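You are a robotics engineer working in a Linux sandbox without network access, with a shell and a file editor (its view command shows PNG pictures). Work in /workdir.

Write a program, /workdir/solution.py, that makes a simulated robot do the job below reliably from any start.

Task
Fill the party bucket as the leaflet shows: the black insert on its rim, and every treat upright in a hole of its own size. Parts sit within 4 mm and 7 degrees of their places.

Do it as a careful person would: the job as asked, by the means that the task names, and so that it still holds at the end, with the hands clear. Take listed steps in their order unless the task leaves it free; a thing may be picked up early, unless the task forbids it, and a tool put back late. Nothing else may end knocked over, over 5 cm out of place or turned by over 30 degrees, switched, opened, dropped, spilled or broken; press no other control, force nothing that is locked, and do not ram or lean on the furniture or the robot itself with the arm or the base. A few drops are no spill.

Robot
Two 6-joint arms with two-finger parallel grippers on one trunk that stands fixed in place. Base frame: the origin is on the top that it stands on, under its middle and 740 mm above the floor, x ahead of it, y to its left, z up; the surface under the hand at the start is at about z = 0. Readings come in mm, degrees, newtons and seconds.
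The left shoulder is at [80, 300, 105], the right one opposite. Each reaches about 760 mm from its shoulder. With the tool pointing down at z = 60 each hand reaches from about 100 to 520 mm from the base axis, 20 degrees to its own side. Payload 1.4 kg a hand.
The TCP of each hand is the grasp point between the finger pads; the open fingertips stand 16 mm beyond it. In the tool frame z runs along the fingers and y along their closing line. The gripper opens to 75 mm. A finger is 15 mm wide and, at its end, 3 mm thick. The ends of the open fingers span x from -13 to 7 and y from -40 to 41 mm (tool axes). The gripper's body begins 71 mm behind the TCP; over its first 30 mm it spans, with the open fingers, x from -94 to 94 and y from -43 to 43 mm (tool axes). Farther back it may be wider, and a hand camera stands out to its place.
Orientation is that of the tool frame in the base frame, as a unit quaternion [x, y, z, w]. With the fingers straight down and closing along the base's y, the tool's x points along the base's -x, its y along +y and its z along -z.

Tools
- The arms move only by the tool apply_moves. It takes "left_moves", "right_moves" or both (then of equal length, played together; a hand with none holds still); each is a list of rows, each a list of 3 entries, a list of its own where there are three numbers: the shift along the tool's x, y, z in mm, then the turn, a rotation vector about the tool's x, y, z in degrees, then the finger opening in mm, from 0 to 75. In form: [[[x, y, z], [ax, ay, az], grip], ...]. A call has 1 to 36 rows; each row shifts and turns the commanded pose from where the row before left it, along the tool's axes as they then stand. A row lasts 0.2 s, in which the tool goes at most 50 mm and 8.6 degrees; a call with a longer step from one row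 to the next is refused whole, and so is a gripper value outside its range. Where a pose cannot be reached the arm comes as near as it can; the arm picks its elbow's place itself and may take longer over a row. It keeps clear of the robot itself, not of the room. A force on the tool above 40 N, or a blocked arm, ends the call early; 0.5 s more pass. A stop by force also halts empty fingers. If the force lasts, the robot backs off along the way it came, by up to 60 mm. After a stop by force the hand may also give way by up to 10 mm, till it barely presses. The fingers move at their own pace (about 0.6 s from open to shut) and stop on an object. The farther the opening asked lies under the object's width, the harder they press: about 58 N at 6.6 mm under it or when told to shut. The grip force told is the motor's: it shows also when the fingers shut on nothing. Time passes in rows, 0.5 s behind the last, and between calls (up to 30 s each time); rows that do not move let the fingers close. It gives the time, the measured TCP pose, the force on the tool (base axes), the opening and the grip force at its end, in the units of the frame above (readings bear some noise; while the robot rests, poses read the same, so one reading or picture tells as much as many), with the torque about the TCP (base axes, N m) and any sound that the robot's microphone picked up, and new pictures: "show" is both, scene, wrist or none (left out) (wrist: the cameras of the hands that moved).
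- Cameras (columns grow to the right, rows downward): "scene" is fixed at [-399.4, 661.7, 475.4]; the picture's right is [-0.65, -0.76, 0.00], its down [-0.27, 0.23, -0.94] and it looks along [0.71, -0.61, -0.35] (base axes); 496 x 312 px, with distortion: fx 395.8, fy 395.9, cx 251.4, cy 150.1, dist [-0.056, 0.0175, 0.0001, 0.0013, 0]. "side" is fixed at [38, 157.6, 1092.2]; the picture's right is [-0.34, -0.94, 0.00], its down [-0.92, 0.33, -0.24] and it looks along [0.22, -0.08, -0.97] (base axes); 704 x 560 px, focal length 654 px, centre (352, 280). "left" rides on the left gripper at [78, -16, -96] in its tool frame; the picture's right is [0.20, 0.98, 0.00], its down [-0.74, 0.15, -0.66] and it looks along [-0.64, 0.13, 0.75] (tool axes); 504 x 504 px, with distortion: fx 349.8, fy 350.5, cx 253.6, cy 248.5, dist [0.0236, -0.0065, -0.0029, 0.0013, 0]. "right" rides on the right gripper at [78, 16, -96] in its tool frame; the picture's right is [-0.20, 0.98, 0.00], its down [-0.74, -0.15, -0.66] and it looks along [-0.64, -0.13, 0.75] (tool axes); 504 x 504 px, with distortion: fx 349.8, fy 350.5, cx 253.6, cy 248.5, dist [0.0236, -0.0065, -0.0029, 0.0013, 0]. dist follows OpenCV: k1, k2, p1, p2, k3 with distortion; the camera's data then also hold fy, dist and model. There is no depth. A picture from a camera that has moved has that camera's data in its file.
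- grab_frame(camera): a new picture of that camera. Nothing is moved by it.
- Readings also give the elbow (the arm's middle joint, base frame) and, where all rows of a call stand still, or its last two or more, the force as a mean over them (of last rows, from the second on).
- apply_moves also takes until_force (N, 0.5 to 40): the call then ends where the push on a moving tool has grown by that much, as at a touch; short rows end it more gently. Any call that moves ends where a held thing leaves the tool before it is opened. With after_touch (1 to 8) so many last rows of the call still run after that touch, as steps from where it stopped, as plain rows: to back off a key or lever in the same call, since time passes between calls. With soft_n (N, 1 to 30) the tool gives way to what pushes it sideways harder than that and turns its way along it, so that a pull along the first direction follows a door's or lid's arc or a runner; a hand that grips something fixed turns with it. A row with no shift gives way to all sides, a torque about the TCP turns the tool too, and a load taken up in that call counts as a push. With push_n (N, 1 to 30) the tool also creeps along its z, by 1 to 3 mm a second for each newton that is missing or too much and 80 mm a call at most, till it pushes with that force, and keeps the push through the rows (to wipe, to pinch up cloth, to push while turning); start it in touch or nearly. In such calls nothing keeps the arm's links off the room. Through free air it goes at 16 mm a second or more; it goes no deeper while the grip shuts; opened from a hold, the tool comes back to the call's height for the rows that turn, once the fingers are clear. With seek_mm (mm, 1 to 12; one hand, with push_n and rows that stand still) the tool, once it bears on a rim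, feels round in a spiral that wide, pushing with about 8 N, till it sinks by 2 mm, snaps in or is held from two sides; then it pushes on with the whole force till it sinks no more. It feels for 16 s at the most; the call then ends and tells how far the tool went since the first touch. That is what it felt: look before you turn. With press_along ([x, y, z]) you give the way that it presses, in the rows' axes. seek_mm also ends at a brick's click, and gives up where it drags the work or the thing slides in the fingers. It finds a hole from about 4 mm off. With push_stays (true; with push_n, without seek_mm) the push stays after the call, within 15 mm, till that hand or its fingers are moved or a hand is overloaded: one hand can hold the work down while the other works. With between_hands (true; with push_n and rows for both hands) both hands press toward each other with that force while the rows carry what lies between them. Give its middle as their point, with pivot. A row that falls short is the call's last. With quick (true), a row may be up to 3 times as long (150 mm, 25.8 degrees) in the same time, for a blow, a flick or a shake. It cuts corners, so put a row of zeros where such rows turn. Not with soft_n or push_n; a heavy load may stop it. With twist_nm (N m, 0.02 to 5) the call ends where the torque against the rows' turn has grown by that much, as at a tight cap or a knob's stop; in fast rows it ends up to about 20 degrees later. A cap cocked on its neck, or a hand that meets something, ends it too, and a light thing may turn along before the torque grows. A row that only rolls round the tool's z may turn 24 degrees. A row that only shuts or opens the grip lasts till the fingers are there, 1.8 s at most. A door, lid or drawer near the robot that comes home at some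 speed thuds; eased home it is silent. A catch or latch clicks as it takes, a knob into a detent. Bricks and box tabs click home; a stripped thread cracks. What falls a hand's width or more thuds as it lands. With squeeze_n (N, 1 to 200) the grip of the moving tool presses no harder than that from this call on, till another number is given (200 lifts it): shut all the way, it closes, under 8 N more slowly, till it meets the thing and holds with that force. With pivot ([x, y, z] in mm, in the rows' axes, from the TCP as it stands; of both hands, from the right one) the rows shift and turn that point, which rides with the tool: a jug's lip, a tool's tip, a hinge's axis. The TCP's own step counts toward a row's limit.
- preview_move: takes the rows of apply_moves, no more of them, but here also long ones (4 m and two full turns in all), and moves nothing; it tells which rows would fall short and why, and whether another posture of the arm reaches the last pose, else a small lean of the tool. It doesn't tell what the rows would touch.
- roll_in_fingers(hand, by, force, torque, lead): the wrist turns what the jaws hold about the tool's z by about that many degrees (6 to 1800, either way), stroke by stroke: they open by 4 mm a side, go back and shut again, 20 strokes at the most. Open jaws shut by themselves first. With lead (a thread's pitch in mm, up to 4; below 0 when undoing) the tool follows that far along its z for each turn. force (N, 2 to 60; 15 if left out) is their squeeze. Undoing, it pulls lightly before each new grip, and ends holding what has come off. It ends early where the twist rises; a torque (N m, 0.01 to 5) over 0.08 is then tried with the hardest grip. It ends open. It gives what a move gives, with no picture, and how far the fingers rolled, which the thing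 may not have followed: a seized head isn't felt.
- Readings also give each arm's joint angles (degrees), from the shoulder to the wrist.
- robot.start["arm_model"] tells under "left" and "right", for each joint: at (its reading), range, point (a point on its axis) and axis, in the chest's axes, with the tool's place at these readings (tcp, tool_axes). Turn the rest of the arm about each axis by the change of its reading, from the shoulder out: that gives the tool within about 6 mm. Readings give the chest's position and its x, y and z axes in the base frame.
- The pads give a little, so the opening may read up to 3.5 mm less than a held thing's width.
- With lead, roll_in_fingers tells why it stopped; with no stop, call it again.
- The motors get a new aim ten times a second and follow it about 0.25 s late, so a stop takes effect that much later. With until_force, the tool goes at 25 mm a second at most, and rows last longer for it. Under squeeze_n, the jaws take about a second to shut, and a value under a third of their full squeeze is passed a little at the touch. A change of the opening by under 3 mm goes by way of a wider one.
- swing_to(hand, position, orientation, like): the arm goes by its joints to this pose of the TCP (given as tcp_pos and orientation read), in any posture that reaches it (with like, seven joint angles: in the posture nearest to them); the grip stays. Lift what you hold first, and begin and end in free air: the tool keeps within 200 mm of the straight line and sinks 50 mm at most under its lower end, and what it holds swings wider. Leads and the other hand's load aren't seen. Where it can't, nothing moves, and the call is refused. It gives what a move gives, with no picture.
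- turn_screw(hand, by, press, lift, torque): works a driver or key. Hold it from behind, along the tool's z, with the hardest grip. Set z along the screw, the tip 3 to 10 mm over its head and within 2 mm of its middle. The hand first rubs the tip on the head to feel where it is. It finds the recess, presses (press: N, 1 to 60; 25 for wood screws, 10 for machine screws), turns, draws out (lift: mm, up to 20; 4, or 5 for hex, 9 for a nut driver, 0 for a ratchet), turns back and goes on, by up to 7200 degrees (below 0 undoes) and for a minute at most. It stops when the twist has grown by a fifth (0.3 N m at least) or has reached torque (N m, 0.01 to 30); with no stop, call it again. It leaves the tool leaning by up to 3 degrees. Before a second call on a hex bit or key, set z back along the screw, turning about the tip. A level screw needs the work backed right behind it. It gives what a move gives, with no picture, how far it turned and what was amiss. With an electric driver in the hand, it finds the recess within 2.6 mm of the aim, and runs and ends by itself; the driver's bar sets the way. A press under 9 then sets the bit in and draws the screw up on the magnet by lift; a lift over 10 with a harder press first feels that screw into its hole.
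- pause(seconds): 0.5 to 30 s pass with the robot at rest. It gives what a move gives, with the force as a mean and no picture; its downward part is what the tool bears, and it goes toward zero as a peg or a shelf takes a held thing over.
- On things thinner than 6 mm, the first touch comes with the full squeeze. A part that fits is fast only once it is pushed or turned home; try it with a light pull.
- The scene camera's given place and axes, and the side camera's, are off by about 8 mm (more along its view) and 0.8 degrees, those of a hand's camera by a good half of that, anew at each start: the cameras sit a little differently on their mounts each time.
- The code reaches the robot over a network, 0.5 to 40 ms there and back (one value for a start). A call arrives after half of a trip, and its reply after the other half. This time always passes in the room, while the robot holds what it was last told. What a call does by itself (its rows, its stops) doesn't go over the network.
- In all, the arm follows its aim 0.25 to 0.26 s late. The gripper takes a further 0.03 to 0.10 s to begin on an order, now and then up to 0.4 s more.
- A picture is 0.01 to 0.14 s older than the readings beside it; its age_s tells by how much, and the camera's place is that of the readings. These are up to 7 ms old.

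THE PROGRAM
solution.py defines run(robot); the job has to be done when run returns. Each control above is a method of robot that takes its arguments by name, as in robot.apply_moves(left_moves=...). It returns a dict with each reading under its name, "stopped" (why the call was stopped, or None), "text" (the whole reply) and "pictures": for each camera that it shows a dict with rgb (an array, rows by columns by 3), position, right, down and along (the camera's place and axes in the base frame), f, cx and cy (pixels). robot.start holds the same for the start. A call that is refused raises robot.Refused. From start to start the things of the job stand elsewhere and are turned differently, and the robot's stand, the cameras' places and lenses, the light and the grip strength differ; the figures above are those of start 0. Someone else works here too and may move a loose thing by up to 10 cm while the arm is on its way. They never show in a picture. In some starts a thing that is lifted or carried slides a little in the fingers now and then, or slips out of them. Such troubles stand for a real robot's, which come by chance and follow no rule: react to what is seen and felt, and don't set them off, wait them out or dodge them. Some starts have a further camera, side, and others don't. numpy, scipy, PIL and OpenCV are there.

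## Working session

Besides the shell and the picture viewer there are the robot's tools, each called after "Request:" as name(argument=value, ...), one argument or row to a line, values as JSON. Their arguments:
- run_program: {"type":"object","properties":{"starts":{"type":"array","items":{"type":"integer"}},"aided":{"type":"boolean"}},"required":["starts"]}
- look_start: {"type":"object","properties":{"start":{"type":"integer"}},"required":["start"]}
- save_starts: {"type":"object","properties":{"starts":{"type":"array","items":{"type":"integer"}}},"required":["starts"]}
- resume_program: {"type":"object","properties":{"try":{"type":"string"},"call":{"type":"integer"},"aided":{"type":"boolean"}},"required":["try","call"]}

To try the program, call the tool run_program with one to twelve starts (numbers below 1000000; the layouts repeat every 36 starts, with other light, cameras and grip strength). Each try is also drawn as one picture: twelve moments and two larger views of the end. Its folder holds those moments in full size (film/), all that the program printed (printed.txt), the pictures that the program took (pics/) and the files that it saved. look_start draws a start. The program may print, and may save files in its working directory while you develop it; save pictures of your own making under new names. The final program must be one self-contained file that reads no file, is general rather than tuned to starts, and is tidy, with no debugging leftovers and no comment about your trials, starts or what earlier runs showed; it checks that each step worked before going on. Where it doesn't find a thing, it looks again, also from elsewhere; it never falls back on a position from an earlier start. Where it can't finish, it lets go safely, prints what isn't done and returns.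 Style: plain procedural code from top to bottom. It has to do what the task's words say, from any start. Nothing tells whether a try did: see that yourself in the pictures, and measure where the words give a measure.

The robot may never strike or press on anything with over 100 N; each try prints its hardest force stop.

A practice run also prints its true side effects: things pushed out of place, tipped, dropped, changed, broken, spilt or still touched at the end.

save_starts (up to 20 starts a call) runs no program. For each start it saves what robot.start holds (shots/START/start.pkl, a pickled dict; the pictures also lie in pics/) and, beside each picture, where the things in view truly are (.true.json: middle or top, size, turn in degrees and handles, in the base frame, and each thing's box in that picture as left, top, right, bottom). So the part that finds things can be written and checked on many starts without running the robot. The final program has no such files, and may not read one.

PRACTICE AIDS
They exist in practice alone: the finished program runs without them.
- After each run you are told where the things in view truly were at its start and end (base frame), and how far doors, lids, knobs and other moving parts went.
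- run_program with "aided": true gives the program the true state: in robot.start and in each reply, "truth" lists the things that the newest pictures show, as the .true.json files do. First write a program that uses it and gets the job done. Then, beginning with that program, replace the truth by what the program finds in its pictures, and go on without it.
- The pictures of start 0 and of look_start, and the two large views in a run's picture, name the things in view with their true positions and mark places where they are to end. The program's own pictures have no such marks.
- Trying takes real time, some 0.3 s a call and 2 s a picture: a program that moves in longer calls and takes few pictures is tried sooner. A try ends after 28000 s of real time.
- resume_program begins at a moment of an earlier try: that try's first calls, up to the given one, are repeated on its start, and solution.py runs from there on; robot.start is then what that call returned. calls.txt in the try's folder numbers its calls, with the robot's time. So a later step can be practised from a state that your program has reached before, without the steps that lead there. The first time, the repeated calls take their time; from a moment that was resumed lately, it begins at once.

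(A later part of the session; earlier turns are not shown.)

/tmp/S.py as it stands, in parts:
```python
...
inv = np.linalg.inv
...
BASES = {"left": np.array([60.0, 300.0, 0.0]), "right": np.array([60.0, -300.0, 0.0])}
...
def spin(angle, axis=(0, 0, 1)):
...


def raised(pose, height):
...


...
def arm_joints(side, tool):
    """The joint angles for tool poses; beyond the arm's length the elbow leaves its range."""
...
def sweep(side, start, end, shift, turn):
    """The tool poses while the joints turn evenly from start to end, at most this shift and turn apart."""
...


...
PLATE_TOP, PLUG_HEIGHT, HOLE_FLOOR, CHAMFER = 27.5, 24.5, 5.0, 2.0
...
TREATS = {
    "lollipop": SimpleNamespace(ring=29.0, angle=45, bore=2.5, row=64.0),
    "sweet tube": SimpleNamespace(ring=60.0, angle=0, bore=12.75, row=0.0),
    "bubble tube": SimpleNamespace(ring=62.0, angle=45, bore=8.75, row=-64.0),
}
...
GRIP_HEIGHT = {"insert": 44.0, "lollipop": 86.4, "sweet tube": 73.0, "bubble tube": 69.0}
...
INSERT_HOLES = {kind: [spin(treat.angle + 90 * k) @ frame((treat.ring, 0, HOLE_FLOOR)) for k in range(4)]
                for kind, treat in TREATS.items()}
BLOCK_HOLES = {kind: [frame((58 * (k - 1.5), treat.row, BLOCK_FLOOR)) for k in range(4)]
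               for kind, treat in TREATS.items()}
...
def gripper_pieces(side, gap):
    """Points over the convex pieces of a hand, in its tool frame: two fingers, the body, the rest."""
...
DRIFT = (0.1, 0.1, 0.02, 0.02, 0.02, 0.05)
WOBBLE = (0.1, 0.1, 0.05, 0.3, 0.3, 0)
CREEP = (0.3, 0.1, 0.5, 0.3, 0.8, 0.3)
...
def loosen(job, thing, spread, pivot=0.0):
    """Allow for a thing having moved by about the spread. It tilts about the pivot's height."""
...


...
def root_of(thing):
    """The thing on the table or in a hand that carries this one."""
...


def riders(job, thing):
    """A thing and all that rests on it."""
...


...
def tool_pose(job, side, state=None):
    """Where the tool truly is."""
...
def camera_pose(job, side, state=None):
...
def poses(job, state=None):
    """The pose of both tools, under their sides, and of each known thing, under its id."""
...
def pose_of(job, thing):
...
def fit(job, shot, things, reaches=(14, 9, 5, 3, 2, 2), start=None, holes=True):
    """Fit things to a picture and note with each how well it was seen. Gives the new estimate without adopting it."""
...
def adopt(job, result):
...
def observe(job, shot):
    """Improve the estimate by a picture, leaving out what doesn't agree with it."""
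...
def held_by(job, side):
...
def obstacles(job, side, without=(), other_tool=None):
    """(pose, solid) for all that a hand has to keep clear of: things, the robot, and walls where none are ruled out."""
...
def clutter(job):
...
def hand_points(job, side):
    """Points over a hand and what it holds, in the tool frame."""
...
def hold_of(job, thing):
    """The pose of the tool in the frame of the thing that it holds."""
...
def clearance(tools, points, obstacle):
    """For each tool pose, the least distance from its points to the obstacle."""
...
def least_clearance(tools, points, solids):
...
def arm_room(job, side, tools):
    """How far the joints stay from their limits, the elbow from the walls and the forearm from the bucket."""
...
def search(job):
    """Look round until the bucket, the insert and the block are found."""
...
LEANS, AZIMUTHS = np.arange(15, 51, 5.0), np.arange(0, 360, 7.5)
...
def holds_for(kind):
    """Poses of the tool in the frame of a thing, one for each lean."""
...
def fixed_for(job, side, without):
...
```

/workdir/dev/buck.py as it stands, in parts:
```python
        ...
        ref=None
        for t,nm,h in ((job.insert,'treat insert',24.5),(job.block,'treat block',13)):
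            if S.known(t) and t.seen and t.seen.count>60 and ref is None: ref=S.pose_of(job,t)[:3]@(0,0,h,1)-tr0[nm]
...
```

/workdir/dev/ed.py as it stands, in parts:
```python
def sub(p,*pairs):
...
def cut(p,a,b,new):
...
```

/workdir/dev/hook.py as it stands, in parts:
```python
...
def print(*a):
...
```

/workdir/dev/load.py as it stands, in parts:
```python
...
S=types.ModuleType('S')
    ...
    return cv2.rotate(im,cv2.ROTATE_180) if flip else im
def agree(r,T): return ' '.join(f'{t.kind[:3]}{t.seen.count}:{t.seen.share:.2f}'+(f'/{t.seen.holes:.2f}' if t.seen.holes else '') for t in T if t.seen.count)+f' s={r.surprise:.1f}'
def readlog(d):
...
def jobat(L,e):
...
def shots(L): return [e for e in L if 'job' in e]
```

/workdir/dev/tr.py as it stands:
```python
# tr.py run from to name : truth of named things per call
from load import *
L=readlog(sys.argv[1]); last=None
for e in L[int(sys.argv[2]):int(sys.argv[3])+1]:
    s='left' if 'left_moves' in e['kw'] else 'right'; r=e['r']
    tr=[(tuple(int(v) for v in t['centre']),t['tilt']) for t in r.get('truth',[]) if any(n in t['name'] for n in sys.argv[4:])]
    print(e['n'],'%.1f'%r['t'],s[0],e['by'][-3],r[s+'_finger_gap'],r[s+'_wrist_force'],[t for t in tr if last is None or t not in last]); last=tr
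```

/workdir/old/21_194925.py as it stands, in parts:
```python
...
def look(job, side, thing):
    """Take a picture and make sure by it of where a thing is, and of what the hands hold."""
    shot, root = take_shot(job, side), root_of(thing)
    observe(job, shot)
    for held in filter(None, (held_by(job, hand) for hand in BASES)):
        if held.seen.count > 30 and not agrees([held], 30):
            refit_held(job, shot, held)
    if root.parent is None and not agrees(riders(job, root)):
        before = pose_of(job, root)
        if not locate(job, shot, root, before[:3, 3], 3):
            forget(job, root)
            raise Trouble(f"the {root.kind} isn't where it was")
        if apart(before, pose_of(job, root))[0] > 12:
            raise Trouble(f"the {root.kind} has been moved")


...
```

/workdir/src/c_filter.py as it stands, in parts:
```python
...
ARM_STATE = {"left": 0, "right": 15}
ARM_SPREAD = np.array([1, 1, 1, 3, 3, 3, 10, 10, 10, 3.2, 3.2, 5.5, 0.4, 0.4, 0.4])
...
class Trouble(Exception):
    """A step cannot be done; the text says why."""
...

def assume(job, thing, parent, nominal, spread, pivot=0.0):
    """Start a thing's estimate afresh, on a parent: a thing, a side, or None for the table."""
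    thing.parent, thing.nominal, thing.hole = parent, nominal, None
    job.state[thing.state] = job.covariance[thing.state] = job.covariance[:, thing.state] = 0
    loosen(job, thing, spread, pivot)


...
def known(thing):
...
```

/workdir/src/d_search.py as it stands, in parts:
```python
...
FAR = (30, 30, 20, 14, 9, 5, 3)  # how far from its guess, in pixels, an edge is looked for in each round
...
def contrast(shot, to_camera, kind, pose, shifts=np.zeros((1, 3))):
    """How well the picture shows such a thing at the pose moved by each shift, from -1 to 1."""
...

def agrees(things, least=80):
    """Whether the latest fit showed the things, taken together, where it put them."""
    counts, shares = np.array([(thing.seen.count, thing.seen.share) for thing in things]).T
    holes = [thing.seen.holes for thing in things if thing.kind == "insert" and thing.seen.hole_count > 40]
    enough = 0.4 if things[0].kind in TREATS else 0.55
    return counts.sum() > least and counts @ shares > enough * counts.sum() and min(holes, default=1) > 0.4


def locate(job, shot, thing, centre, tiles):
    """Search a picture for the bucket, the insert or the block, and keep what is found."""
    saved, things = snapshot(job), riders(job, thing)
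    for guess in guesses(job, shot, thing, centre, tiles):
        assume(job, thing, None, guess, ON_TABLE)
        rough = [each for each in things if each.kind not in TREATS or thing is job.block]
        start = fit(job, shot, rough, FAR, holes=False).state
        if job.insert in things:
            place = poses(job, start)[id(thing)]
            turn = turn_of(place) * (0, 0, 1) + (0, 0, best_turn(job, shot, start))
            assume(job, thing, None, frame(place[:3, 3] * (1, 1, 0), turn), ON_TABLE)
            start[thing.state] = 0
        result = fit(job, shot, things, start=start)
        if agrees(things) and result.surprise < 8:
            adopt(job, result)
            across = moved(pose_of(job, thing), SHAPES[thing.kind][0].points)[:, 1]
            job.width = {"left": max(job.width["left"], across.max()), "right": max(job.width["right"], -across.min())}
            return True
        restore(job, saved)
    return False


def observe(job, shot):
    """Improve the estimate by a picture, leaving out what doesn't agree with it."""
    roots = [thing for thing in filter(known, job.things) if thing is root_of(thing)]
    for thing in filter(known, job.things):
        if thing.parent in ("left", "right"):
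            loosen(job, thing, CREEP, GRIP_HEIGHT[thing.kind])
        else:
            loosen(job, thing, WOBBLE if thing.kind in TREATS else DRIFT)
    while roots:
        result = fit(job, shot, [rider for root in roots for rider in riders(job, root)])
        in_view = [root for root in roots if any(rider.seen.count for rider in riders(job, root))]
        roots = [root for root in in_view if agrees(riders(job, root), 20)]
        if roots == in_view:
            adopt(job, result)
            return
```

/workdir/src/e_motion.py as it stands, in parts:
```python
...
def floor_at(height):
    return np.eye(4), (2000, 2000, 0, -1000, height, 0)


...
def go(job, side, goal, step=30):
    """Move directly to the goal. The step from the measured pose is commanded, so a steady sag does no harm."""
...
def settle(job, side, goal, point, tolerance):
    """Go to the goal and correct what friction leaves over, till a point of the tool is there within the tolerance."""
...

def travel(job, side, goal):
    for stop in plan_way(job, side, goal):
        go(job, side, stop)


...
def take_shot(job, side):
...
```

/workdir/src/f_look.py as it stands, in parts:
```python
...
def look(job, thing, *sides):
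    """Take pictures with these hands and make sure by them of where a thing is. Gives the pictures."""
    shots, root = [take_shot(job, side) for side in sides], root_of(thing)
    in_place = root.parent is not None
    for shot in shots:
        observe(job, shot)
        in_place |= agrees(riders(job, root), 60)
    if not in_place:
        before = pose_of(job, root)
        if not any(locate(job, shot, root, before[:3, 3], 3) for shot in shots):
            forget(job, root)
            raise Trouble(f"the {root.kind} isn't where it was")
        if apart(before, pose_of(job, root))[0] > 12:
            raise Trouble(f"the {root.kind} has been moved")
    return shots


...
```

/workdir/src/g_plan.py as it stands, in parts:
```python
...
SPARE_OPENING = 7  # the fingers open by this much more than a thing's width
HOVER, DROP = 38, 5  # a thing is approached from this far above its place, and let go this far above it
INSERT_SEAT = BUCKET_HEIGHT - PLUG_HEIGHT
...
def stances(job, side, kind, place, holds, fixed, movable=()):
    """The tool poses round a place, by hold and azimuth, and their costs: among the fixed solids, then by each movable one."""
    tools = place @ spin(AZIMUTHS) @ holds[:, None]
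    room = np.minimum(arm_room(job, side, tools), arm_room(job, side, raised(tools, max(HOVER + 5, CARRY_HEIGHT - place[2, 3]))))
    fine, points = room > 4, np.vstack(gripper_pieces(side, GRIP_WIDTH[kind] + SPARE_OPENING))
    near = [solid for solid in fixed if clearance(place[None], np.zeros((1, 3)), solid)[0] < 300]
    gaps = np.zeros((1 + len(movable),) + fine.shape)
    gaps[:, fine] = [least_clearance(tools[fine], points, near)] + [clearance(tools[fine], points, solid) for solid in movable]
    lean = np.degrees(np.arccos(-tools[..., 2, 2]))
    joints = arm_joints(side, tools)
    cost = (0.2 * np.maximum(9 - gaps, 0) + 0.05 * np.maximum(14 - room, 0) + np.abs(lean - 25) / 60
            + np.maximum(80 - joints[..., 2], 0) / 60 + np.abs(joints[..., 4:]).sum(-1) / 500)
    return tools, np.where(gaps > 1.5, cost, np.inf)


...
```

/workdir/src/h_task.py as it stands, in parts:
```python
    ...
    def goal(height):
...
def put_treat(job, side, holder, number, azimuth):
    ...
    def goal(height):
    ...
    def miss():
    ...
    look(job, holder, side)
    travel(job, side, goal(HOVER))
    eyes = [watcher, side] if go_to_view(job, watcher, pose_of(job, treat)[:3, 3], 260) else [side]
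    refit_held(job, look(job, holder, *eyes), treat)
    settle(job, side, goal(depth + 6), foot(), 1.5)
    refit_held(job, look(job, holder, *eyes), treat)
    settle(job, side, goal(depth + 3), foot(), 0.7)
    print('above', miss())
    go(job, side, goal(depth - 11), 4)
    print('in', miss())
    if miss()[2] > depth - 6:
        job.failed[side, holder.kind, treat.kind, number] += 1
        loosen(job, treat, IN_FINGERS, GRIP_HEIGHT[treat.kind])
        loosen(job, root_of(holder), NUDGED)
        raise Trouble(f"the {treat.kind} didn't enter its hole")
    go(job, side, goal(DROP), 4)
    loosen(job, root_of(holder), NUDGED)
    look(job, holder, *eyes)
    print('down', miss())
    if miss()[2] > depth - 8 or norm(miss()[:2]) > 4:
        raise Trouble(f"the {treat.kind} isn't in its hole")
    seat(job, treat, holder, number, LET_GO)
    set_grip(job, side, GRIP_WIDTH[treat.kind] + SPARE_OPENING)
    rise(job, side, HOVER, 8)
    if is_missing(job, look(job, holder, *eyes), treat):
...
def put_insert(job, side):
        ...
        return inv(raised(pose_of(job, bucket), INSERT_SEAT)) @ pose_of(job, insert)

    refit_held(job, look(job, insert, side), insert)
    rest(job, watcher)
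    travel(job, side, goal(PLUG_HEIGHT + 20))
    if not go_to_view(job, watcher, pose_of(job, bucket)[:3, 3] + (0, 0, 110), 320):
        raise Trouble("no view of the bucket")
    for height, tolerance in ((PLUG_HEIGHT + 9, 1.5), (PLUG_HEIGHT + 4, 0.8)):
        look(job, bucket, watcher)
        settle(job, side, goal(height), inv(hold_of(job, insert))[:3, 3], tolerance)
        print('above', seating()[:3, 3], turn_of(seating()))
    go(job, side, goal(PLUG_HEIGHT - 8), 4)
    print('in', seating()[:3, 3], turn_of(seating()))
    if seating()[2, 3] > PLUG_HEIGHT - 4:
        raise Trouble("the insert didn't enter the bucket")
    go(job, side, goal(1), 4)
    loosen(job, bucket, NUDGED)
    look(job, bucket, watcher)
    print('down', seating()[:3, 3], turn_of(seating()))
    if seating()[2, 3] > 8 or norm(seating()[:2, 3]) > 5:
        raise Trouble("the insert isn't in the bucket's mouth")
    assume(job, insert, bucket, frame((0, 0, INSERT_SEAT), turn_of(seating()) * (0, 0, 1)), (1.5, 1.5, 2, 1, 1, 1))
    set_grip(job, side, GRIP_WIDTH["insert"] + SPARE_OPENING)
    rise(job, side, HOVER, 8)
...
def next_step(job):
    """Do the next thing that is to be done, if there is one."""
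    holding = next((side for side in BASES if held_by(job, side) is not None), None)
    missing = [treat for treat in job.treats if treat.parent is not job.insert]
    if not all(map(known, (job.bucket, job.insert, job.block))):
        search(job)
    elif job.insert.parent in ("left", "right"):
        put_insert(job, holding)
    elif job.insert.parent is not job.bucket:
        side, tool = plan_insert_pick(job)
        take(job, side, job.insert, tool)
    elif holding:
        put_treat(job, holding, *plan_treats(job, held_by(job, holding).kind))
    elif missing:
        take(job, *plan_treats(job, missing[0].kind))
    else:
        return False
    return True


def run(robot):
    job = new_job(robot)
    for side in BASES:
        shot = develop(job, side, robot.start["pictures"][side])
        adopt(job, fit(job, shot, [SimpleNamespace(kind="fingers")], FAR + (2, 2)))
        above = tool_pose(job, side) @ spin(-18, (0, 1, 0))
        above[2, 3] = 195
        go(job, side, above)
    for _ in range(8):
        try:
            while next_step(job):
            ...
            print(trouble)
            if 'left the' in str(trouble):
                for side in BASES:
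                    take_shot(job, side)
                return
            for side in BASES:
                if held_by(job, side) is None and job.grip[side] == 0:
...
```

View /tmp/v.png

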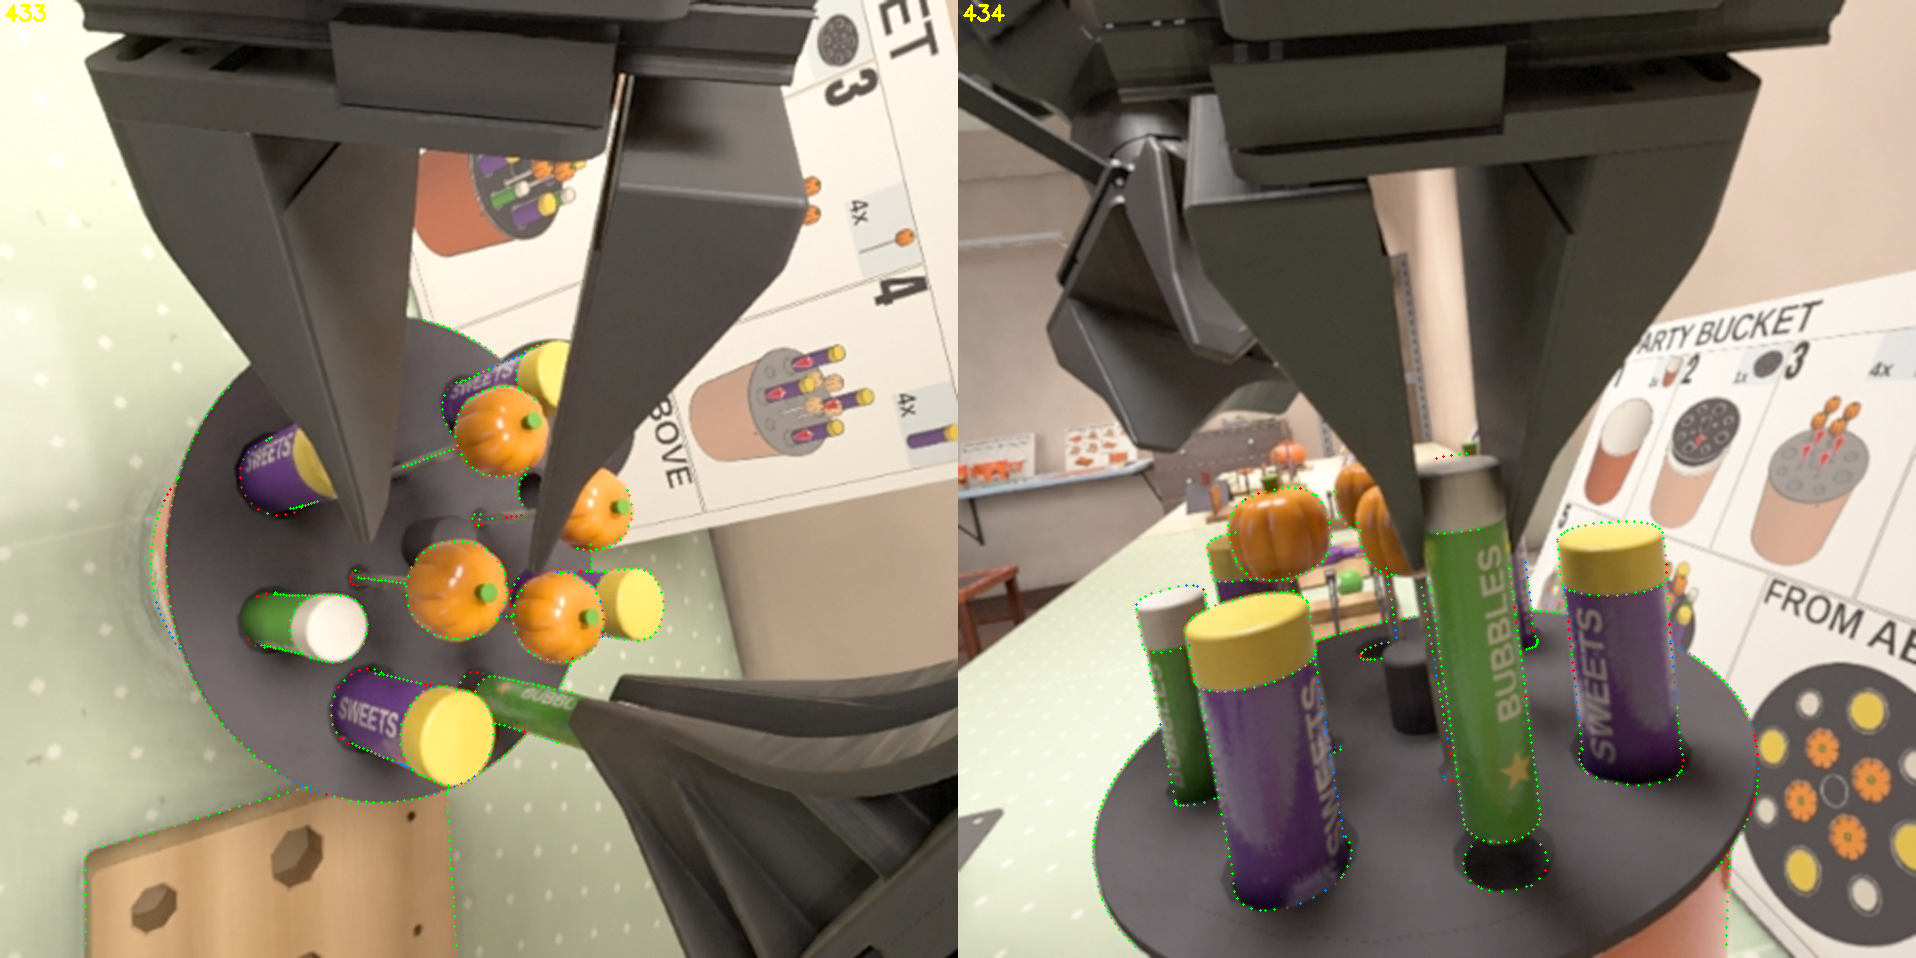

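```bash
cd /workdir/dev && export OMP_NUM_THREADS=1 OPENBLAS_NUM_THREADS=1 && cat > /tmp/a.py <<'E'
import sys; sys.path.insert(0,'/workdir/dev')
from load import *
import re
for run in ('018_start17','018_start5'):
    L=readlog(run)
    txt=open(f'/workdir/runs/{run}/dbg.txt').read()
    n=int(re.search(r'\[(\d+)\] t=\d+ put_treat \w+ block',txt).group(1))
    print([l for l in txt.splitlines() if ' take ' in l][-1])
    e=[e for e in L if 'job' in e and e['n']<n][-1]; job,sh=jobat(L,e); S.observe(job,sh)
    tr=[t for t in job.treats if t.parent is job.block]; print(n,e['n'],[(t.kind,t.hole) for t in tr]); t=tr[0]
    free=[k for k in range(4) if not any(x.parent is job.insert and x.kind==t.kind and x.hole==k for x in job.treats)]
    foot=S.pose_of(job,job.insert)@S.INSERT_HOLES[t.kind][free[0]]; print(free,foot[:3,3],S.pose_of(job,job.bucket)[:3,3])
    for side in S.BASES:
        holds=S.holds_for(t.kind); place=S.raised(foot,S.DROP)
        tools = place @ S.spin(S.AZIMUTHS) @ holds[:, None]
        room = np.minimum(S.arm_room(job, side, tools), S.arm_room(job, side, S.raised(tools, 43)))
        pts=np.vstack(S.gripper_pieces(side, 24)); gaps=S.least_clearance(tools.reshape(-1,4,4),pts,S.fixed_for(job,side,[t])).reshape(room.shape)
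        for i,l in enumerate(S.LEANS):
            ok=(room[i]>0)&(gaps[i]>-1)
            if ok.any(): print(side,l,[(float(a),round(float(r),1),round(float(g),1)) for a,r,g in zip(S.AZIMUTHS[ok],room[i][ok],gaps[i][ok])])
E
python /tmp/a.py | cut -c1-330
```

```text
[441] t=695 take right bubble tube1 (array([ 224.6 , -386.94,   77.49]), 'lean', 29, array([-39., -30., 138.,  55.,  24.,  54.]))
453 447 [('bubble tube', 1)]
[3] [ 327.17 -221.78  124.09] [ 275.71 -184.53   -0.33]
right 20.0 [(22.5, 1.5, 1.5), (30.0, 2.8, 0.4)]
right 25.0 [(7.5, 1.5, 3.4), (15.0, 4.1, 1.2), (22.5, 6.3, -0.6), (90.0, 3.6, -0.9), (97.5, 1.0, 0.3)]
right 30.0 [(0.0, 1.2, 4.0), (7.5, 5.0, 1.6), (15.0, 8.2, -0.5), (90.0, 7.6, -0.6), (97.5, 4.3, 0.3), (105.0, 0.5, -0.6)]
right 35.0 [(0.0, 3.8, 2.0), (7.5, 8.3, -0.7), (90.0, 11.6, -0.1), (97.5, 7.5, 0.3), (105.0, 2.8, -0.2)]
right 40.0 [(0.0, 6.1, 0.3), (90.0, 15.5, 0.5), (97.5, 10.6, 0.4), (105.0, 5.0, 0.5)]
right 45.0 [(0.0, 8.3, -0.7), (90.0, 19.5, 0.5), (97.5, 13.7, 0.7), (105.0, 7.0, 0.5)]
right 50.0 [(82.5, 17.1, -0.5), (90.0, 20.9, 0.6), (97.5, 16.7, 1.1), (105.0, 8.7, 0.3), (112.5, 0.0, -0.8)]
[420] t=626 take left bubble tube1 (array([125.31, -85.35,  78.36]), 'lean', 25, array([-80.,  14., 101.,  41.,  -2.,  -2.]))
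433 426 [('bubble tube', 1)]
[0] [337.04 110.06 123.6 ] [274.21 118.96  -0.67]
left 20.0 [(345.0, 0.2, 0.2)]
left 25.0 [(0.0, 4.7, 2.9), (7.5, 2.5, 1.7), (352.5, 6.3, 0.3)]
left 30.0 [(0.0, 11.0, 1.5), (7.5, 8.4, 0.3)]
left 35.0 [(0.0, 17.2, 0.1)]
```

```bash
cd /workdir/dev && export OMP_NUM_THREADS=1 OPENBLAS_NUM_THREADS=1 && cat ed.py replay.py && cat > /tmp/e.py <<'E'
import sys; sys.path.insert(0,'/workdir/dev')
from ed import *
cut('src/d_search.py','def observe(job, shot):',None,'') if False else None
s=open('/workdir/src/d_search.py').read()
s=s[:s.index('def observe(job, shot):')]+'''def catch(job, shot, things):
    """Try many states that the filter allows, for things that aren't seen near their expected place."""
    states = job.random.multivariate_normal(job.state, 2 * job.covariance, 600, check_valid="ignore", method="eigh")
    camera, expected, drawn = camera_pose(job, shot.side), poses(job), poses(job, states)
    back = camera @ inv(camera_pose(job, shot.side, states))
    scores = sum(contrast(shot, inv(camera), thing.kind, expected[id(thing)], (back @ drawn[id(thing)] - expected[id(thing)])[:, :3, 3])
                 for thing in things)
    result = fit(job, shot, things, FAR[1:] + (2, 2), states[scores.argmax()])
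    if agrees(things, 50) and result.surprise < 6:
        adopt(job, result)
    else:
        fit(job, shot, things, (2,))


def observe(job, shot):
    """Improve the estimate by a picture, leaving out what doesn't agree with it."""
    for thing in filter(known, job.things):
        if thing.parent in ("left", "right"):
            loosen(job, thing, CREEP, GRIP_HEIGHT[thing.kind])
        else:
            loosen(job, thing, WOBBLE if thing.kind in TREATS else DRIFT)
    groups = [riders(job, thing) for thing in filter(known, job.things) if thing is root_of(thing)]
    trusted, doubted = groups, []
    while trusted:
        result = fit(job, shot, sum(trusted, []))
        wrong = [group for group in trusted if any(thing.seen.count for thing in group) and not agrees(group, 20)]
        if not wrong:
            adopt(job, result)
            break
        trusted, doubted = [group for group in trusted if not any(group is each for each in wrong)], doubted + wrong
    for group in doubted:
        if group[0].parent != shot.side and sum(thing.seen.count for thing in group) > 30:
            catch(job, shot, group)
'''
open('/workdir/src/d_search.py','w').write(s)
E
python /tmp/e.py; cat > /tmp/a.py <<'E'
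import sys,time; sys.path.insert(0,'/workdir/dev')
from load import *
L=readlog('018_start10')
for e in shots(L):
    if e['n'] in (29,38,48,59,70):
        job,sh=jobat(L,e); t=time.time(); S.observe(job,sh)
        tr={t['name']:t['centre'] for t in e['r']['truth']}
        print(e['n'],' '.join(f'{t.kind[:3]}{t.seen.count}:{t.seen.share:.2f}' for t in job.things[:3]),(S.pose_of(job,job.insert)-S.pose_of(job,job.bucket))[:3,3],np.subtract(tr['treat insert'],[v for k,v in tr.items() if 'bucket' in k][0])+(0,0,72-24.5),round(time.time()-t,2))
E
python /tmp/a.py
```

```text
def sub(p,*pairs):
    p='/workdir/'+p; s=open(p).read()
    for a,b in zip(pairs[::2],pairs[1::2]):
        assert a in s,(p,a); s=s.replace(a,b)
    open(p,'w').write(s)
def cut(p,a,b,new):
    p='/workdir/'+p; s=open(p).read(); i=s.index(a); j=s.index(b,i) if b else len(s)
    open(p,'w').write(s[:i]+new+s[j:])
# replay.py run from to : rerun observe over the pictures of a stretch without changes of structure; compare held things with the truth
from load import *
L=readlog(sys.argv[1]); a,b=map(int,sys.argv[2:4]); E=[e for e in shots(L) if a<=e['n']<=b]; job,_=jobat(L,E[0]); job.covariance=E[0]['job']['cov'].copy(); job.looked=dict(E[0]['job']['looked']); ims=[]
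for e in E:
    S.take_readings(job,e['r']); side=list(e['r']['pictures'])[0]; sh=S.develop(job,side,e['r']['pictures'][side]); S.observe(job,sh)
    h=[t for t in job.things if isinstance(t.parent,str)]; s=''
    for t in h:
        P=S.pose_of(job,t); c=P[:3]@(0,0,S.SOLIDS[t.kind][0][4]/2,1); I=S.pose_of(job,job.insert)[:3]@(0,0,24.5,1)
        tr=min(e['r']['truth'],key=lambda x:S.norm(x['centre']-c)); ti=[x for x in e['r']['truth'] if 'insert' in x['name']]
        s+=f" err {c-I-(np.array(tr['centre'])-ti[0]['centre']) if ti else ''} tilt {np.degrees(np.arccos(P[2,2])):.1f}/{tr['tilt']} st {job.state[t.state]}"
    print(e['n'],side[0],agree(types.SimpleNamespace(surprise=0),[t for t in [job.bucket,job.insert]+h if S.known(t)]),s)
29 buc59:0.32 ins294:0.08 blo25:1.00 [ -0.71  -0.01 167.21] [  2.   -6.  165.5] 0.87
38 buc63:0.73 ins179:0.07 blo55:0.95 [ -0.29  -0.55 162.79] [ 26.   16.  161.5] 0.66
48 buc122:0.98 ins248:0.12 blo74:0.91 [  0.18  -1.27 162.93] [ 26.   16.  161.5] 0.71
59 buc138:0.98 ins323:0.12 blo49:0.90 [ -0.13   0.57 164.75] [ 25.   19.  163.5] 0.77
70 buc136:0.96 ins282:0.92 blo76:0.80 [ 23.57  17.53 164.41] [ 24.   19.  160.5] 0.75
```

```bash
cd /workdir/dev && export OMP_NUM_THREADS=1 OPENBLAS_NUM_THREADS=1 && cat > /tmp/a.py <<'E'
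import sys,time; sys.path.insert(0,'/workdir/dev')
from load import *
L=readlog('018_start10')
f0=S.fit
def fit(job,shot,things,*a,**k):
    r=f0(job,shot,things,*a,**k); print('   ',len(a),agree(r,things[:3])); return r
S.fit=fit
for e in shots(L):
    if e['n'] in (29,38,48,59):
        job,sh=jobat(L,e)
        st=job.random.multivariate_normal(job.state,job.covariance,600,check_valid='ignore',method='eigh')
        for t in job.things[:2]: print(e['n'],t.kind,(S.inv(S.camera_pose(job,sh.side,st))@S.poses(job,st)[id(t)])[:,:3,3].std(0))
        print(job.state[:30])
        S.observe(job,sh)
E
python /tmp/a.py
```

```text
29 bucket [5.42 6.01 6.52]
29 insert [5.74 5.55 7.19]
[ -0.5   -0.55   0.65   4.26   0.01   0.24  -1.19 -10.11  -2.7    0.97   1.09  -4.14   0.49   0.28   0.36   0.13   0.34   0.32   1.19  -0.95  -0.99   2.65   9.24  -2.82   3.69   3.2   -6.18
   0.22   0.32   0.12]
    0 buc59:0.59 ins305:0.15/0.17 blo25:1.00 s=3.0
    0 buc60:0.32 blo25:1.00 lol35:1.00 s=2.6
    0 blo25:1.00 lol35:1.00 s=2.5
    2 ins294:0.89/0.97 s=7.1
    1 ins294:0.08/0.10 s=0.3
    2 buc64:0.27 s=0.8
    1 buc59:0.32 s=0.5
38 bucket [3.68 2.91 2.42]
38 insert [5.66 5.4  3.76]
[-0.71 -0.6   0.63  4.33  0.01  0.22 -6.84 -9.4  -2.87  0.99  1.09 -4.15  0.49  0.28  0.36 -0.17 -0.7   0.19  3.47 -0.76  0.78  9.34  9.46 -4.07  3.74  3.34 -6.15  0.31  0.29  0.11]
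    0 buc64:0.72 ins180:0.09/0.10 blo55:0.95 s=1.8
    0 buc63:0.73 blo55:0.95 lol25:1.00 s=1.5
    2 ins134:0.91/0.98 s=6.1
    1 ins179:0.07/0.04 s=0.3
48 bucket [2.42 2.01 1.84]
48 insert [5.33 4.46 4.81]
[-0.72 -0.6   0.63  4.33  0.01  0.22 -7.06 -9.37 -2.88  0.99  1.09 -4.15  0.49  0.28  0.36 -0.18 -0.82  0.26  3.52 -0.75  0.7   9.55  9.55 -3.07  3.67  3.27 -6.19  0.26  0.32  0.11]
    0 buc122:0.98 ins248:0.11/0.19 blo75:0.89 s=2.4
    0 buc122:0.98 blo74:0.91 lol34:1.00 s=2.0
    2 ins216:0.97/0.99 s=6.2
    1 ins248:0.12/0.09 s=0.3
59 bucket [1.65 1.82 1.48]
59 insert [4.21 4.48 5.73]
[-0.7  -0.6   0.63  4.32  0.01  0.22 -6.53 -9.46 -2.86  0.99  1.09 -4.15  0.49  0.28  0.36 -0.18 -0.8   0.33  3.34 -1.06  0.5   8.79  9.62 -2.2   3.77  3.28 -6.17  0.27  0.28  0.11]
    0 buc138:0.98 ins328:0.16/0.20 blo49:0.90 s=1.9
    0 buc138:0.98 blo49:0.90 lol35:1.00 s=1.2
    2 ins289:0.90/0.89 s=6.1
    1 ins323:0.12/0.17 s=0.2
```

```bash
cd /workdir/dev && export OMP_NUM_THREADS=1 OPENBLAS_NUM_THREADS=1 && python tr.py 018_start10 0 31 bucket insert block | grep "((" | cut -c1-150; K=1.3 python see.py 018_start10 5 8 11; python tr.py 018_start0 0 330 bucket | grep "((" | cut -c1-100
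```

```text
0 0.0 r _run_code 74.9 [-0.6, -0.2, 0.1] [((241, 76, 72), 0), ((258, 378, 25), 0)]
7 20.7 r travel 74.9 [1.7, -1.5, 1.8] [((271, -130, 13), 0)]
23 48.0 l rise 18.4 [0.0, -0.5, -1.2] [((255, 377, 47), 1)]
24 49.5 l rise 18.4 [0.5, -0.4, -1.7] [((255, 379, 116), 1)]
25 50.2 l look 18.4 [0.2, 0.3, -0.8] [((255, 379, 116), 0)]
26 54.5 l travel 18.4 [1.1, 0.5, -1.7] [((242, 124, 228), 4), ((271, -130, 13), 0)]
27 55.6 l travel 18.4 [0.4, -1.5, 0.8] [((243, 70, 190), 2)]
30 62.0 l rise 18.4 [0.5, 0.7, -1.4] [((242, 70, 228), 2)]
8 buc38:0.66 s=0.4
11  s=0.0
0 0.0 r _run_code 75.0 [0.1, -0.1, 0.1] [((310, 128, 72), 0)]
4 9.1 l travel 74.8 [-0.2, 0.4, 1.1] [((362, 119, 72), 0)]
318 461.5 r put_treat 23.1 [-1.3, -1.7, -1.7] [((363, 119, 72), 0)]
```

View /tmp/v.png

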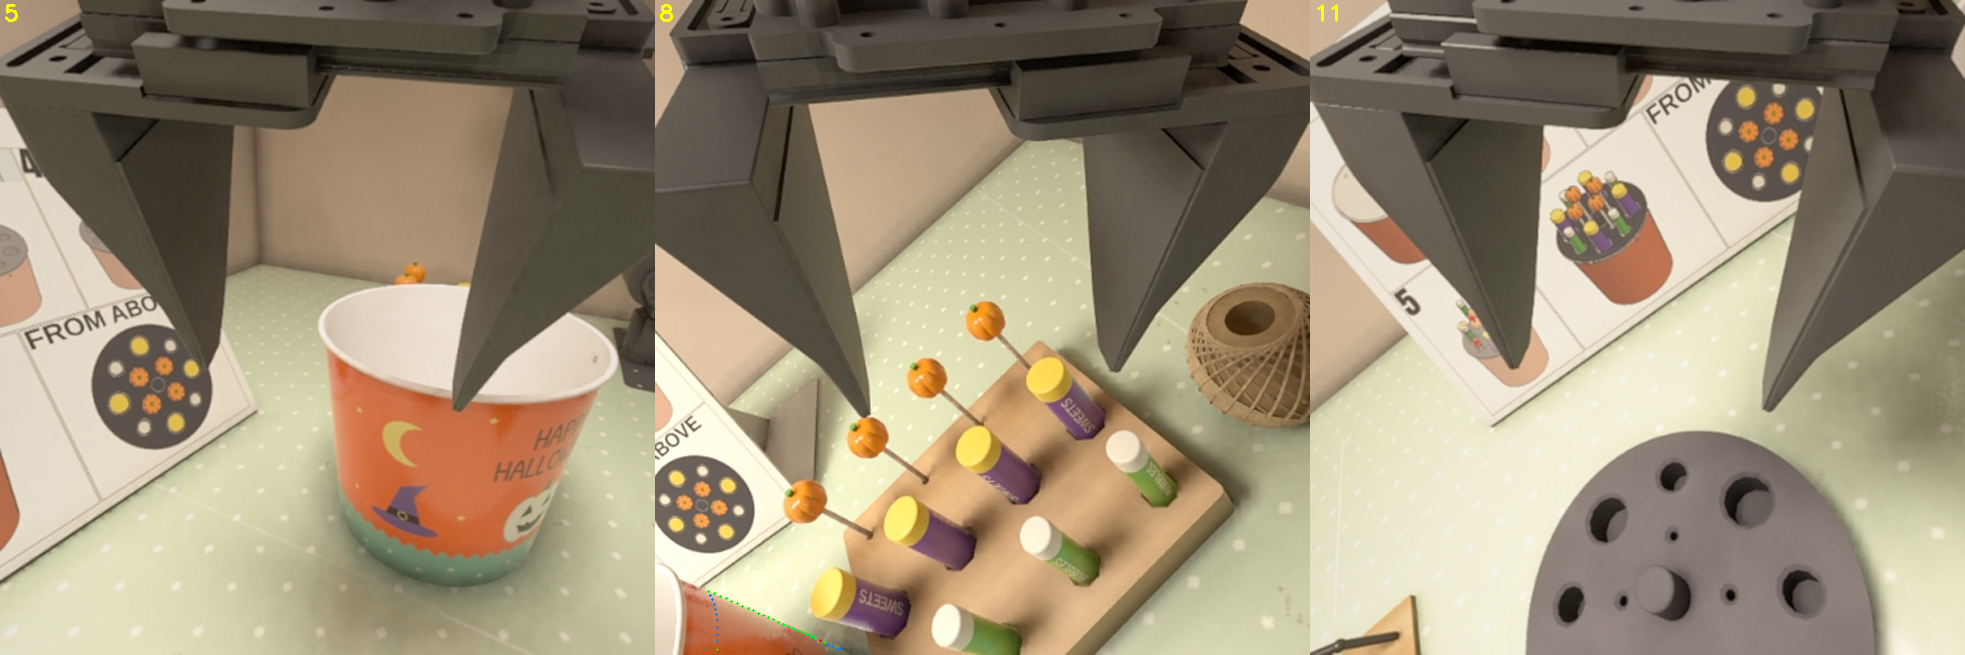

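```bash
cd /workdir/dev && export OMP_NUM_THREADS=1 OPENBLAS_NUM_THREADS=1 && tail -12 ../runs/018_start17/dbg.txt | cut -c1-170; python - <<'E'
from load import *
L=readlog('018_start17')
for e in L[450:462]:
    s='left' if 'left_moves' in e['kw'] else 'right'; r=e['r']
    print(e['n'],s[0],e['by'][-4:-1],r[s+'_tcp_pos'],r[s+'_joint angles'])
E
cat kin.py
```

```text
  [465] r fit blo113:0.95 bub90:0.86 s=1.0
no free way for the right hand
[466] t=762 put_treat right block 3 45.0
  [468] r fit blo114:0.93 bub90:0.82 s=0.9
no free way for the right hand
[469] t=773 put_treat right block 3 45.0
  [471] r fit blo114:0.93 bub90:0.83 s=0.6
no free way for the right hand
[472] t=784 put_treat right block 3 45.0
  [474] r fit blo112:0.96 bub89:0.84 s=0.4
no free way for the right hand
calls 476 t 798.9 real 812 cpu 202
450 r ['take', 'settle', 'go'] [221.8, -392.2, 77.4] [-40.1, -31.0, 0.0, 138.4, 55.6, 66.1, -56.7]
451 r ['g', 'take', 'set_grip'] [222.2, -392.2, 77.8] [-40.0, -31.0, 0.0, 138.5, 55.4, 66.1, -56.5]
452 r ['take', 'rise', 'go'] [221.2, -391.1, 100.2] [-39.9, -31.1, 0.0, 133.3, 61.0, 66.2, -56.4]
453 r ['take', 'rise', 'go'] [219.8, -391.0, 164.8] [-40.1, -29.3, 0.0, 117.6, 74.8, 66.2, -56.6]
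454 r ['put_treat', 'travel', 'go'] [183.4, -437.6, 174.4] [-47.1, -37.5, 0.0, 120.9, 65.0, 88.2, -10.9]
455 r ['put_treat', 'travel', 'go'] [177.6, -447.0, 163.0] [-49.7, -37.8, 0.0, 123.9, 62.0, 91.2, -2.7]
456 r ['put_treat', 'look', 'take_shot'] [177.5, -446.9, 162.5] [-49.7, -37.8, 0.0, 124.0, 62.0, 91.2, -2.5]
457 r ['run', 'rise', 'go'] [177.1, -447.5, 200.7] [-49.9, -34.6, 0.0, 113.6, 69.2, 91.2, -2.5]
458 r ['put_treat', 'travel', 'go'] [175.7, -447.8, 162.9] [-50.0, -38.4, 0.0, 124.2, 61.8, 91.5, -2.7]
459 r ['put_treat', 'look', 'take_shot'] [175.7, -447.7, 162.9] [-49.9, -38.3, 0.0, 124.2, 61.8, 91.6, -2.7]
460 r ['run', 'rise', 'go'] [175.2, -447.1, 201.4] [-49.9, -35.4, 0.0, 114.0, 69.1, 91.6, -2.6]
461 r ['put_treat', 'travel', 'go'] [177.0, -445.3, 162.7] [-48.9, -38.7, 0.0, 124.5, 61.9, 92.0, -1.9]
# kinematic dry run of the planning on the true layouts
from load import *
import time, traceback
from scipy.spatial.transform import Rotation as R
lay=pickle.load(open('/workdir/dev/lay.pkl','rb')); L0=readlog('012_start0')[0]['r']
class Fake:
    def __init__(s):
        s.start=L0; s.rows=0; s.calls=0; s.path=[]
        s.T={k:S.frame(L0[k+'_tcp_pos'],np.degrees(R.from_quat(L0[k+'_orientation']).as_rotvec())) for k in S.BASES}; s.gap={k:75. for k in S.BASES}
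    def apply_moves(s,**kw):
        s.calls+=1
        for k in S.BASES:
            for sh,tu,g in kw.get(k+'_moves',[]):
                assert S.norm(sh)<=50 and S.norm(tu)<=8.6,(sh,tu)
                s.T[k]=s.T[k]@S.frame(sh,tu); s.rows+=1
                if g==0 and s.gap[k]!=0 and not S.held_by(s.job,k): s.gap[k]=s.width-1
                elif g>0: s.gap[k]=g
        r={'stopped':None}
        for k in S.BASES: r[k+'_tcp_pos']=s.T[k][:3,3]; r[k+'_orientation']=R.from_matrix(s.T[k][:3,:3]).as_quat(); r[k+'_finger_gap']=s.gap[k]; r[k+'_wrist_force']=[0,0,0]
        return r
out=[]
S.print=lambda *a: out.append(' '.join(map(str,a))) if isinstance(a[0],Exception) or 'not' in str(a[0]) else None
S.look=lambda *a,**k: []; S.refit_held=lambda *a: None; S.agrees=lambda *a,**k: True
_new=S.new_job; _take=S.take; _put=S.put_treat; _way=S.plan_way
def new_job(robot):
    robot.job=_new(robot); return robot.job
def search(job):
    l=job.robot.lay
    for t,p,y in((job.bucket,l['bucket'],0),(job.insert,l['insert'],l['iyaw']),(job.block,l['block'],l['byaw'])):
        S.assume(job,t,None,S.frame((*p,0),(0,0,y)),S.ON_TABLE)
        ac=S.moved(S.pose_of(job,t),S.SHAPES[t.kind][0].points)[:,1]; job.width={"left": max(job.width["left"], ac.max()), "right": max(job.width["right"], -ac.min())}
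def take(job,side,thing,tool,*a):
    job.robot.width=S.GRIP_WIDTH[thing.kind]; out.append(f'{side[0]}{thing.kind[0]}{np.degrees(np.arccos(-tool[2,2])):.0f}'); return _take(job,side,thing,tool,*a)
def plan_way(job,side,goal):
    t=time.time(); w=_way(job,side,goal); job.robot.path.append((len(w),time.time()-t)); return w
S.new_job,S.search,S.take,S.plan_way=new_job,search,take,plan_way
S.develop=lambda *a: None; S.fit=lambda job,*a,**k: types.SimpleNamespace(state=job.state,covariance=job.covariance,surprise=0)
if __name__=='__main__':
  for n in (map(int,sys.argv[1:]) if sys.argv[1:] else lay):
    if n not in lay: continue
    f=Fake(); f.lay=lay[n]; out.clear(); t=time.time()
    try: S.run(f)
    except Exception as e: out.append('CRASH '+traceback.format_exc()[-400:])
    p=np.array(f.path); print(n,sum(t.parent is f.job.insert for t in f.job.treats),f'calls {f.calls} rows {f.rows} stops {p[:,0].max():.0f} slow {p[:,1].max():.1f} cpu {time.time()-t:.0f}',' '.join(out),flush=True)
```

```bash
cd /workdir/dev && export OMP_NUM_THREADS=1 OPENBLAS_NUM_THREADS=1 && python - <<'E'
from load import *
L=readlog('018_start17')
job,sh=jobat(L,L[456]); S.observe(job,sh); side='right'; job.width={'left':400,'right':480}
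t=S.held_by(job,side); goal=S.pose_of(job,job.block)@S.raised(S.BLOCK_HOLES[t.kind][3],38)@S.spin(45)@S.hold_of(job,t)
ends=np.array([S.tool_pose(job,side),goal]); pts=S.hand_points(job,side); sol=S.obstacles(job,side)+[S.clutter(job)]
a,b=S.arm_joints(side,ends); print(a,b,ends[:,:3,3]); tools=S.sweep(side,a,b,14,7)
print(S.arm_room(job,side,tools))
for s in sol:
    c=S.clearance(tools,pts,s)
    if c.min()<15: print(s[0][:3,3],s[1],c)
E
```

```text
[-47.05 -37.28 123.89  62.44  -1.97  -1.53] [-50.8  -24.52 128.79  44.15  -0.44   1.56] [[ 184.06 -439.96  160.81]
 [ 216.76 -496.1   115.21]]
[ 5.96  8.13 10.3  12.47 14.65 16.82 19.  ]
[  60. -300.    0.] (0, 0, 60, 0, 170, 0) [15.66 10.95 17.38 21.53 25.77 32.94 42.17]
[   0. -680.    0.] (2000, 0, 200, -1000, 2000, 0) [-27.03 -36.72 -46.25 -55.58 -64.69 -73.56 -82.16]
[0. 0. 0.] (2000, 2000, 0, -1000, 78, 0) [11.66  5.14  0.    0.    0.    0.    0.  ]
```

```bash
cd /workdir/dev && export OMP_NUM_THREADS=1 OPENBLAS_NUM_THREADS=1 && cat > /tmp/e.py <<'E'
import sys; sys.path.insert(0,'/workdir/dev')
from ed import *
sub('src/e_motion.py','(2000, 2000, 0, -1000, height, 0)','(0, 0, 3000, -1000, height, 0)',
'''def travel(job, side, goal):''','''def lower(job, side, goal):
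    """Go down to the goal. Friction may eat a whole step, so the hand gives up only where a further step gains nothing."""
    left = np.inf
    for _ in range(4):
        go(job, side, goal, 4)
        before, left = left, (tool_pose(job, side) - goal)[2, 3]
        if left < 2.5 or left > before - 1.5:
            return


def travel(job, side, goal):''')
sub('src/d_search.py','''def agrees(things, least=80):''','''def agrees(things):''',
'''    enough = 0.4 if things[0].kind in TREATS else 0.55
''','''    least, enough = (20, 0.4) if things[0].kind in TREATS else (60, 0.55)
''','agrees(things, 50) and result.surprise < 6','agrees(things) and result.surprise < 8','not agrees(group, 20)','not agrees(group)',
'sum(thing.seen.count for thing in group) > 30','sum(thing.seen.count for thing in group) > 40')
sub('src/f_look.py','agrees(riders(job, root), 60)','agrees(riders(job, root))')
sub('src/g_plan.py','HOVER, DROP = 38, 5','HOVER, DROP = 38, 8','room > 4,','room > 2,','max(HOVER + 5, CARRY','max(HOVER - DROP + 5, CARRY',
'''(0.2 * np.maximum(9 - gaps, 0) + 0.05 * np.maximum(14 - room, 0) + np.abs(lean - 25) / 60''','''(np.interp(gaps, (-1, 2, 9), (4.4, 1.4, 0)) + np.interp(room, (2, 5, 14), (2, 0.45, 0)) + np.abs(lean - 25) / 60''','gaps > 1.5','gaps > -1')
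sub('src/h_task.py','''    go(job, side, goal(depth - 11), 4)
    print('in', miss())
''','''    lower(job, side, goal(depth - 10))
    print('in', miss())
''','''    go(job, side, goal(DROP), 4)
''','''    lower(job, side, goal(DROP))
''','''    go(job, side, goal(PLUG_HEIGHT - 8), 4)''','''    lower(job, side, goal(PLUG_HEIGHT - 8))''','''    go(job, side, goal(1), 4)''','''    lower(job, side, goal(1))''',
'''        look(job, bucket, watcher)
        settle(''','''        look(job, bucket, watcher)
        if not agrees([insert]):
            raise Trouble("the insert isn't seen over the bucket")
        settle(''',
'''    missing = [treat for treat in job.treats if treat.parent is not job.insert]''','''    missing = [treat for treat in job.treats if treat.parent is not job.insert and known(treat)]''',
'''    for _ in range(8):
        try:''','''    for _ in range(12):
        try:''',
'''            if 'left the' in str(trouble):
                for side in BASES:
                    take_shot(job, side)
                return
''','''            doubt_arms(job)
            if 'left the' in str(trouble):
                for side in BASES:
                    take_shot(job, side)
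''')
sub('src/c_filter.py','''def assume(job''','''def doubt_arms(job):
    """Allow for the errors of the arms having been misjudged."""
    for first in ARM_STATE.values():
        errors = first + np.arange(9)
        job.covariance[errors, errors] += (0.3 * ARM_SPREAD[:9]) ** 2


def assume(job''')
E
python /tmp/e.py && python kin.py 5 17 && cd .. && sh build.sh
```

```text
5 12 calls 267 rows 1333 stops 3 slow 2.4 cpu 40 li25 ll35 ll40 ll30 ll30 ls25 ls30 ls30 ls35 lb25 lb40 rb35 lb35
17 12 calls 272 rows 1418 stops 4 slow 2.7 cpu 38 ri25 rl30 rl35 rl50 rl35 rs30 rs25 rs30 rs50 rb30 rb45 rb35 rb25
```

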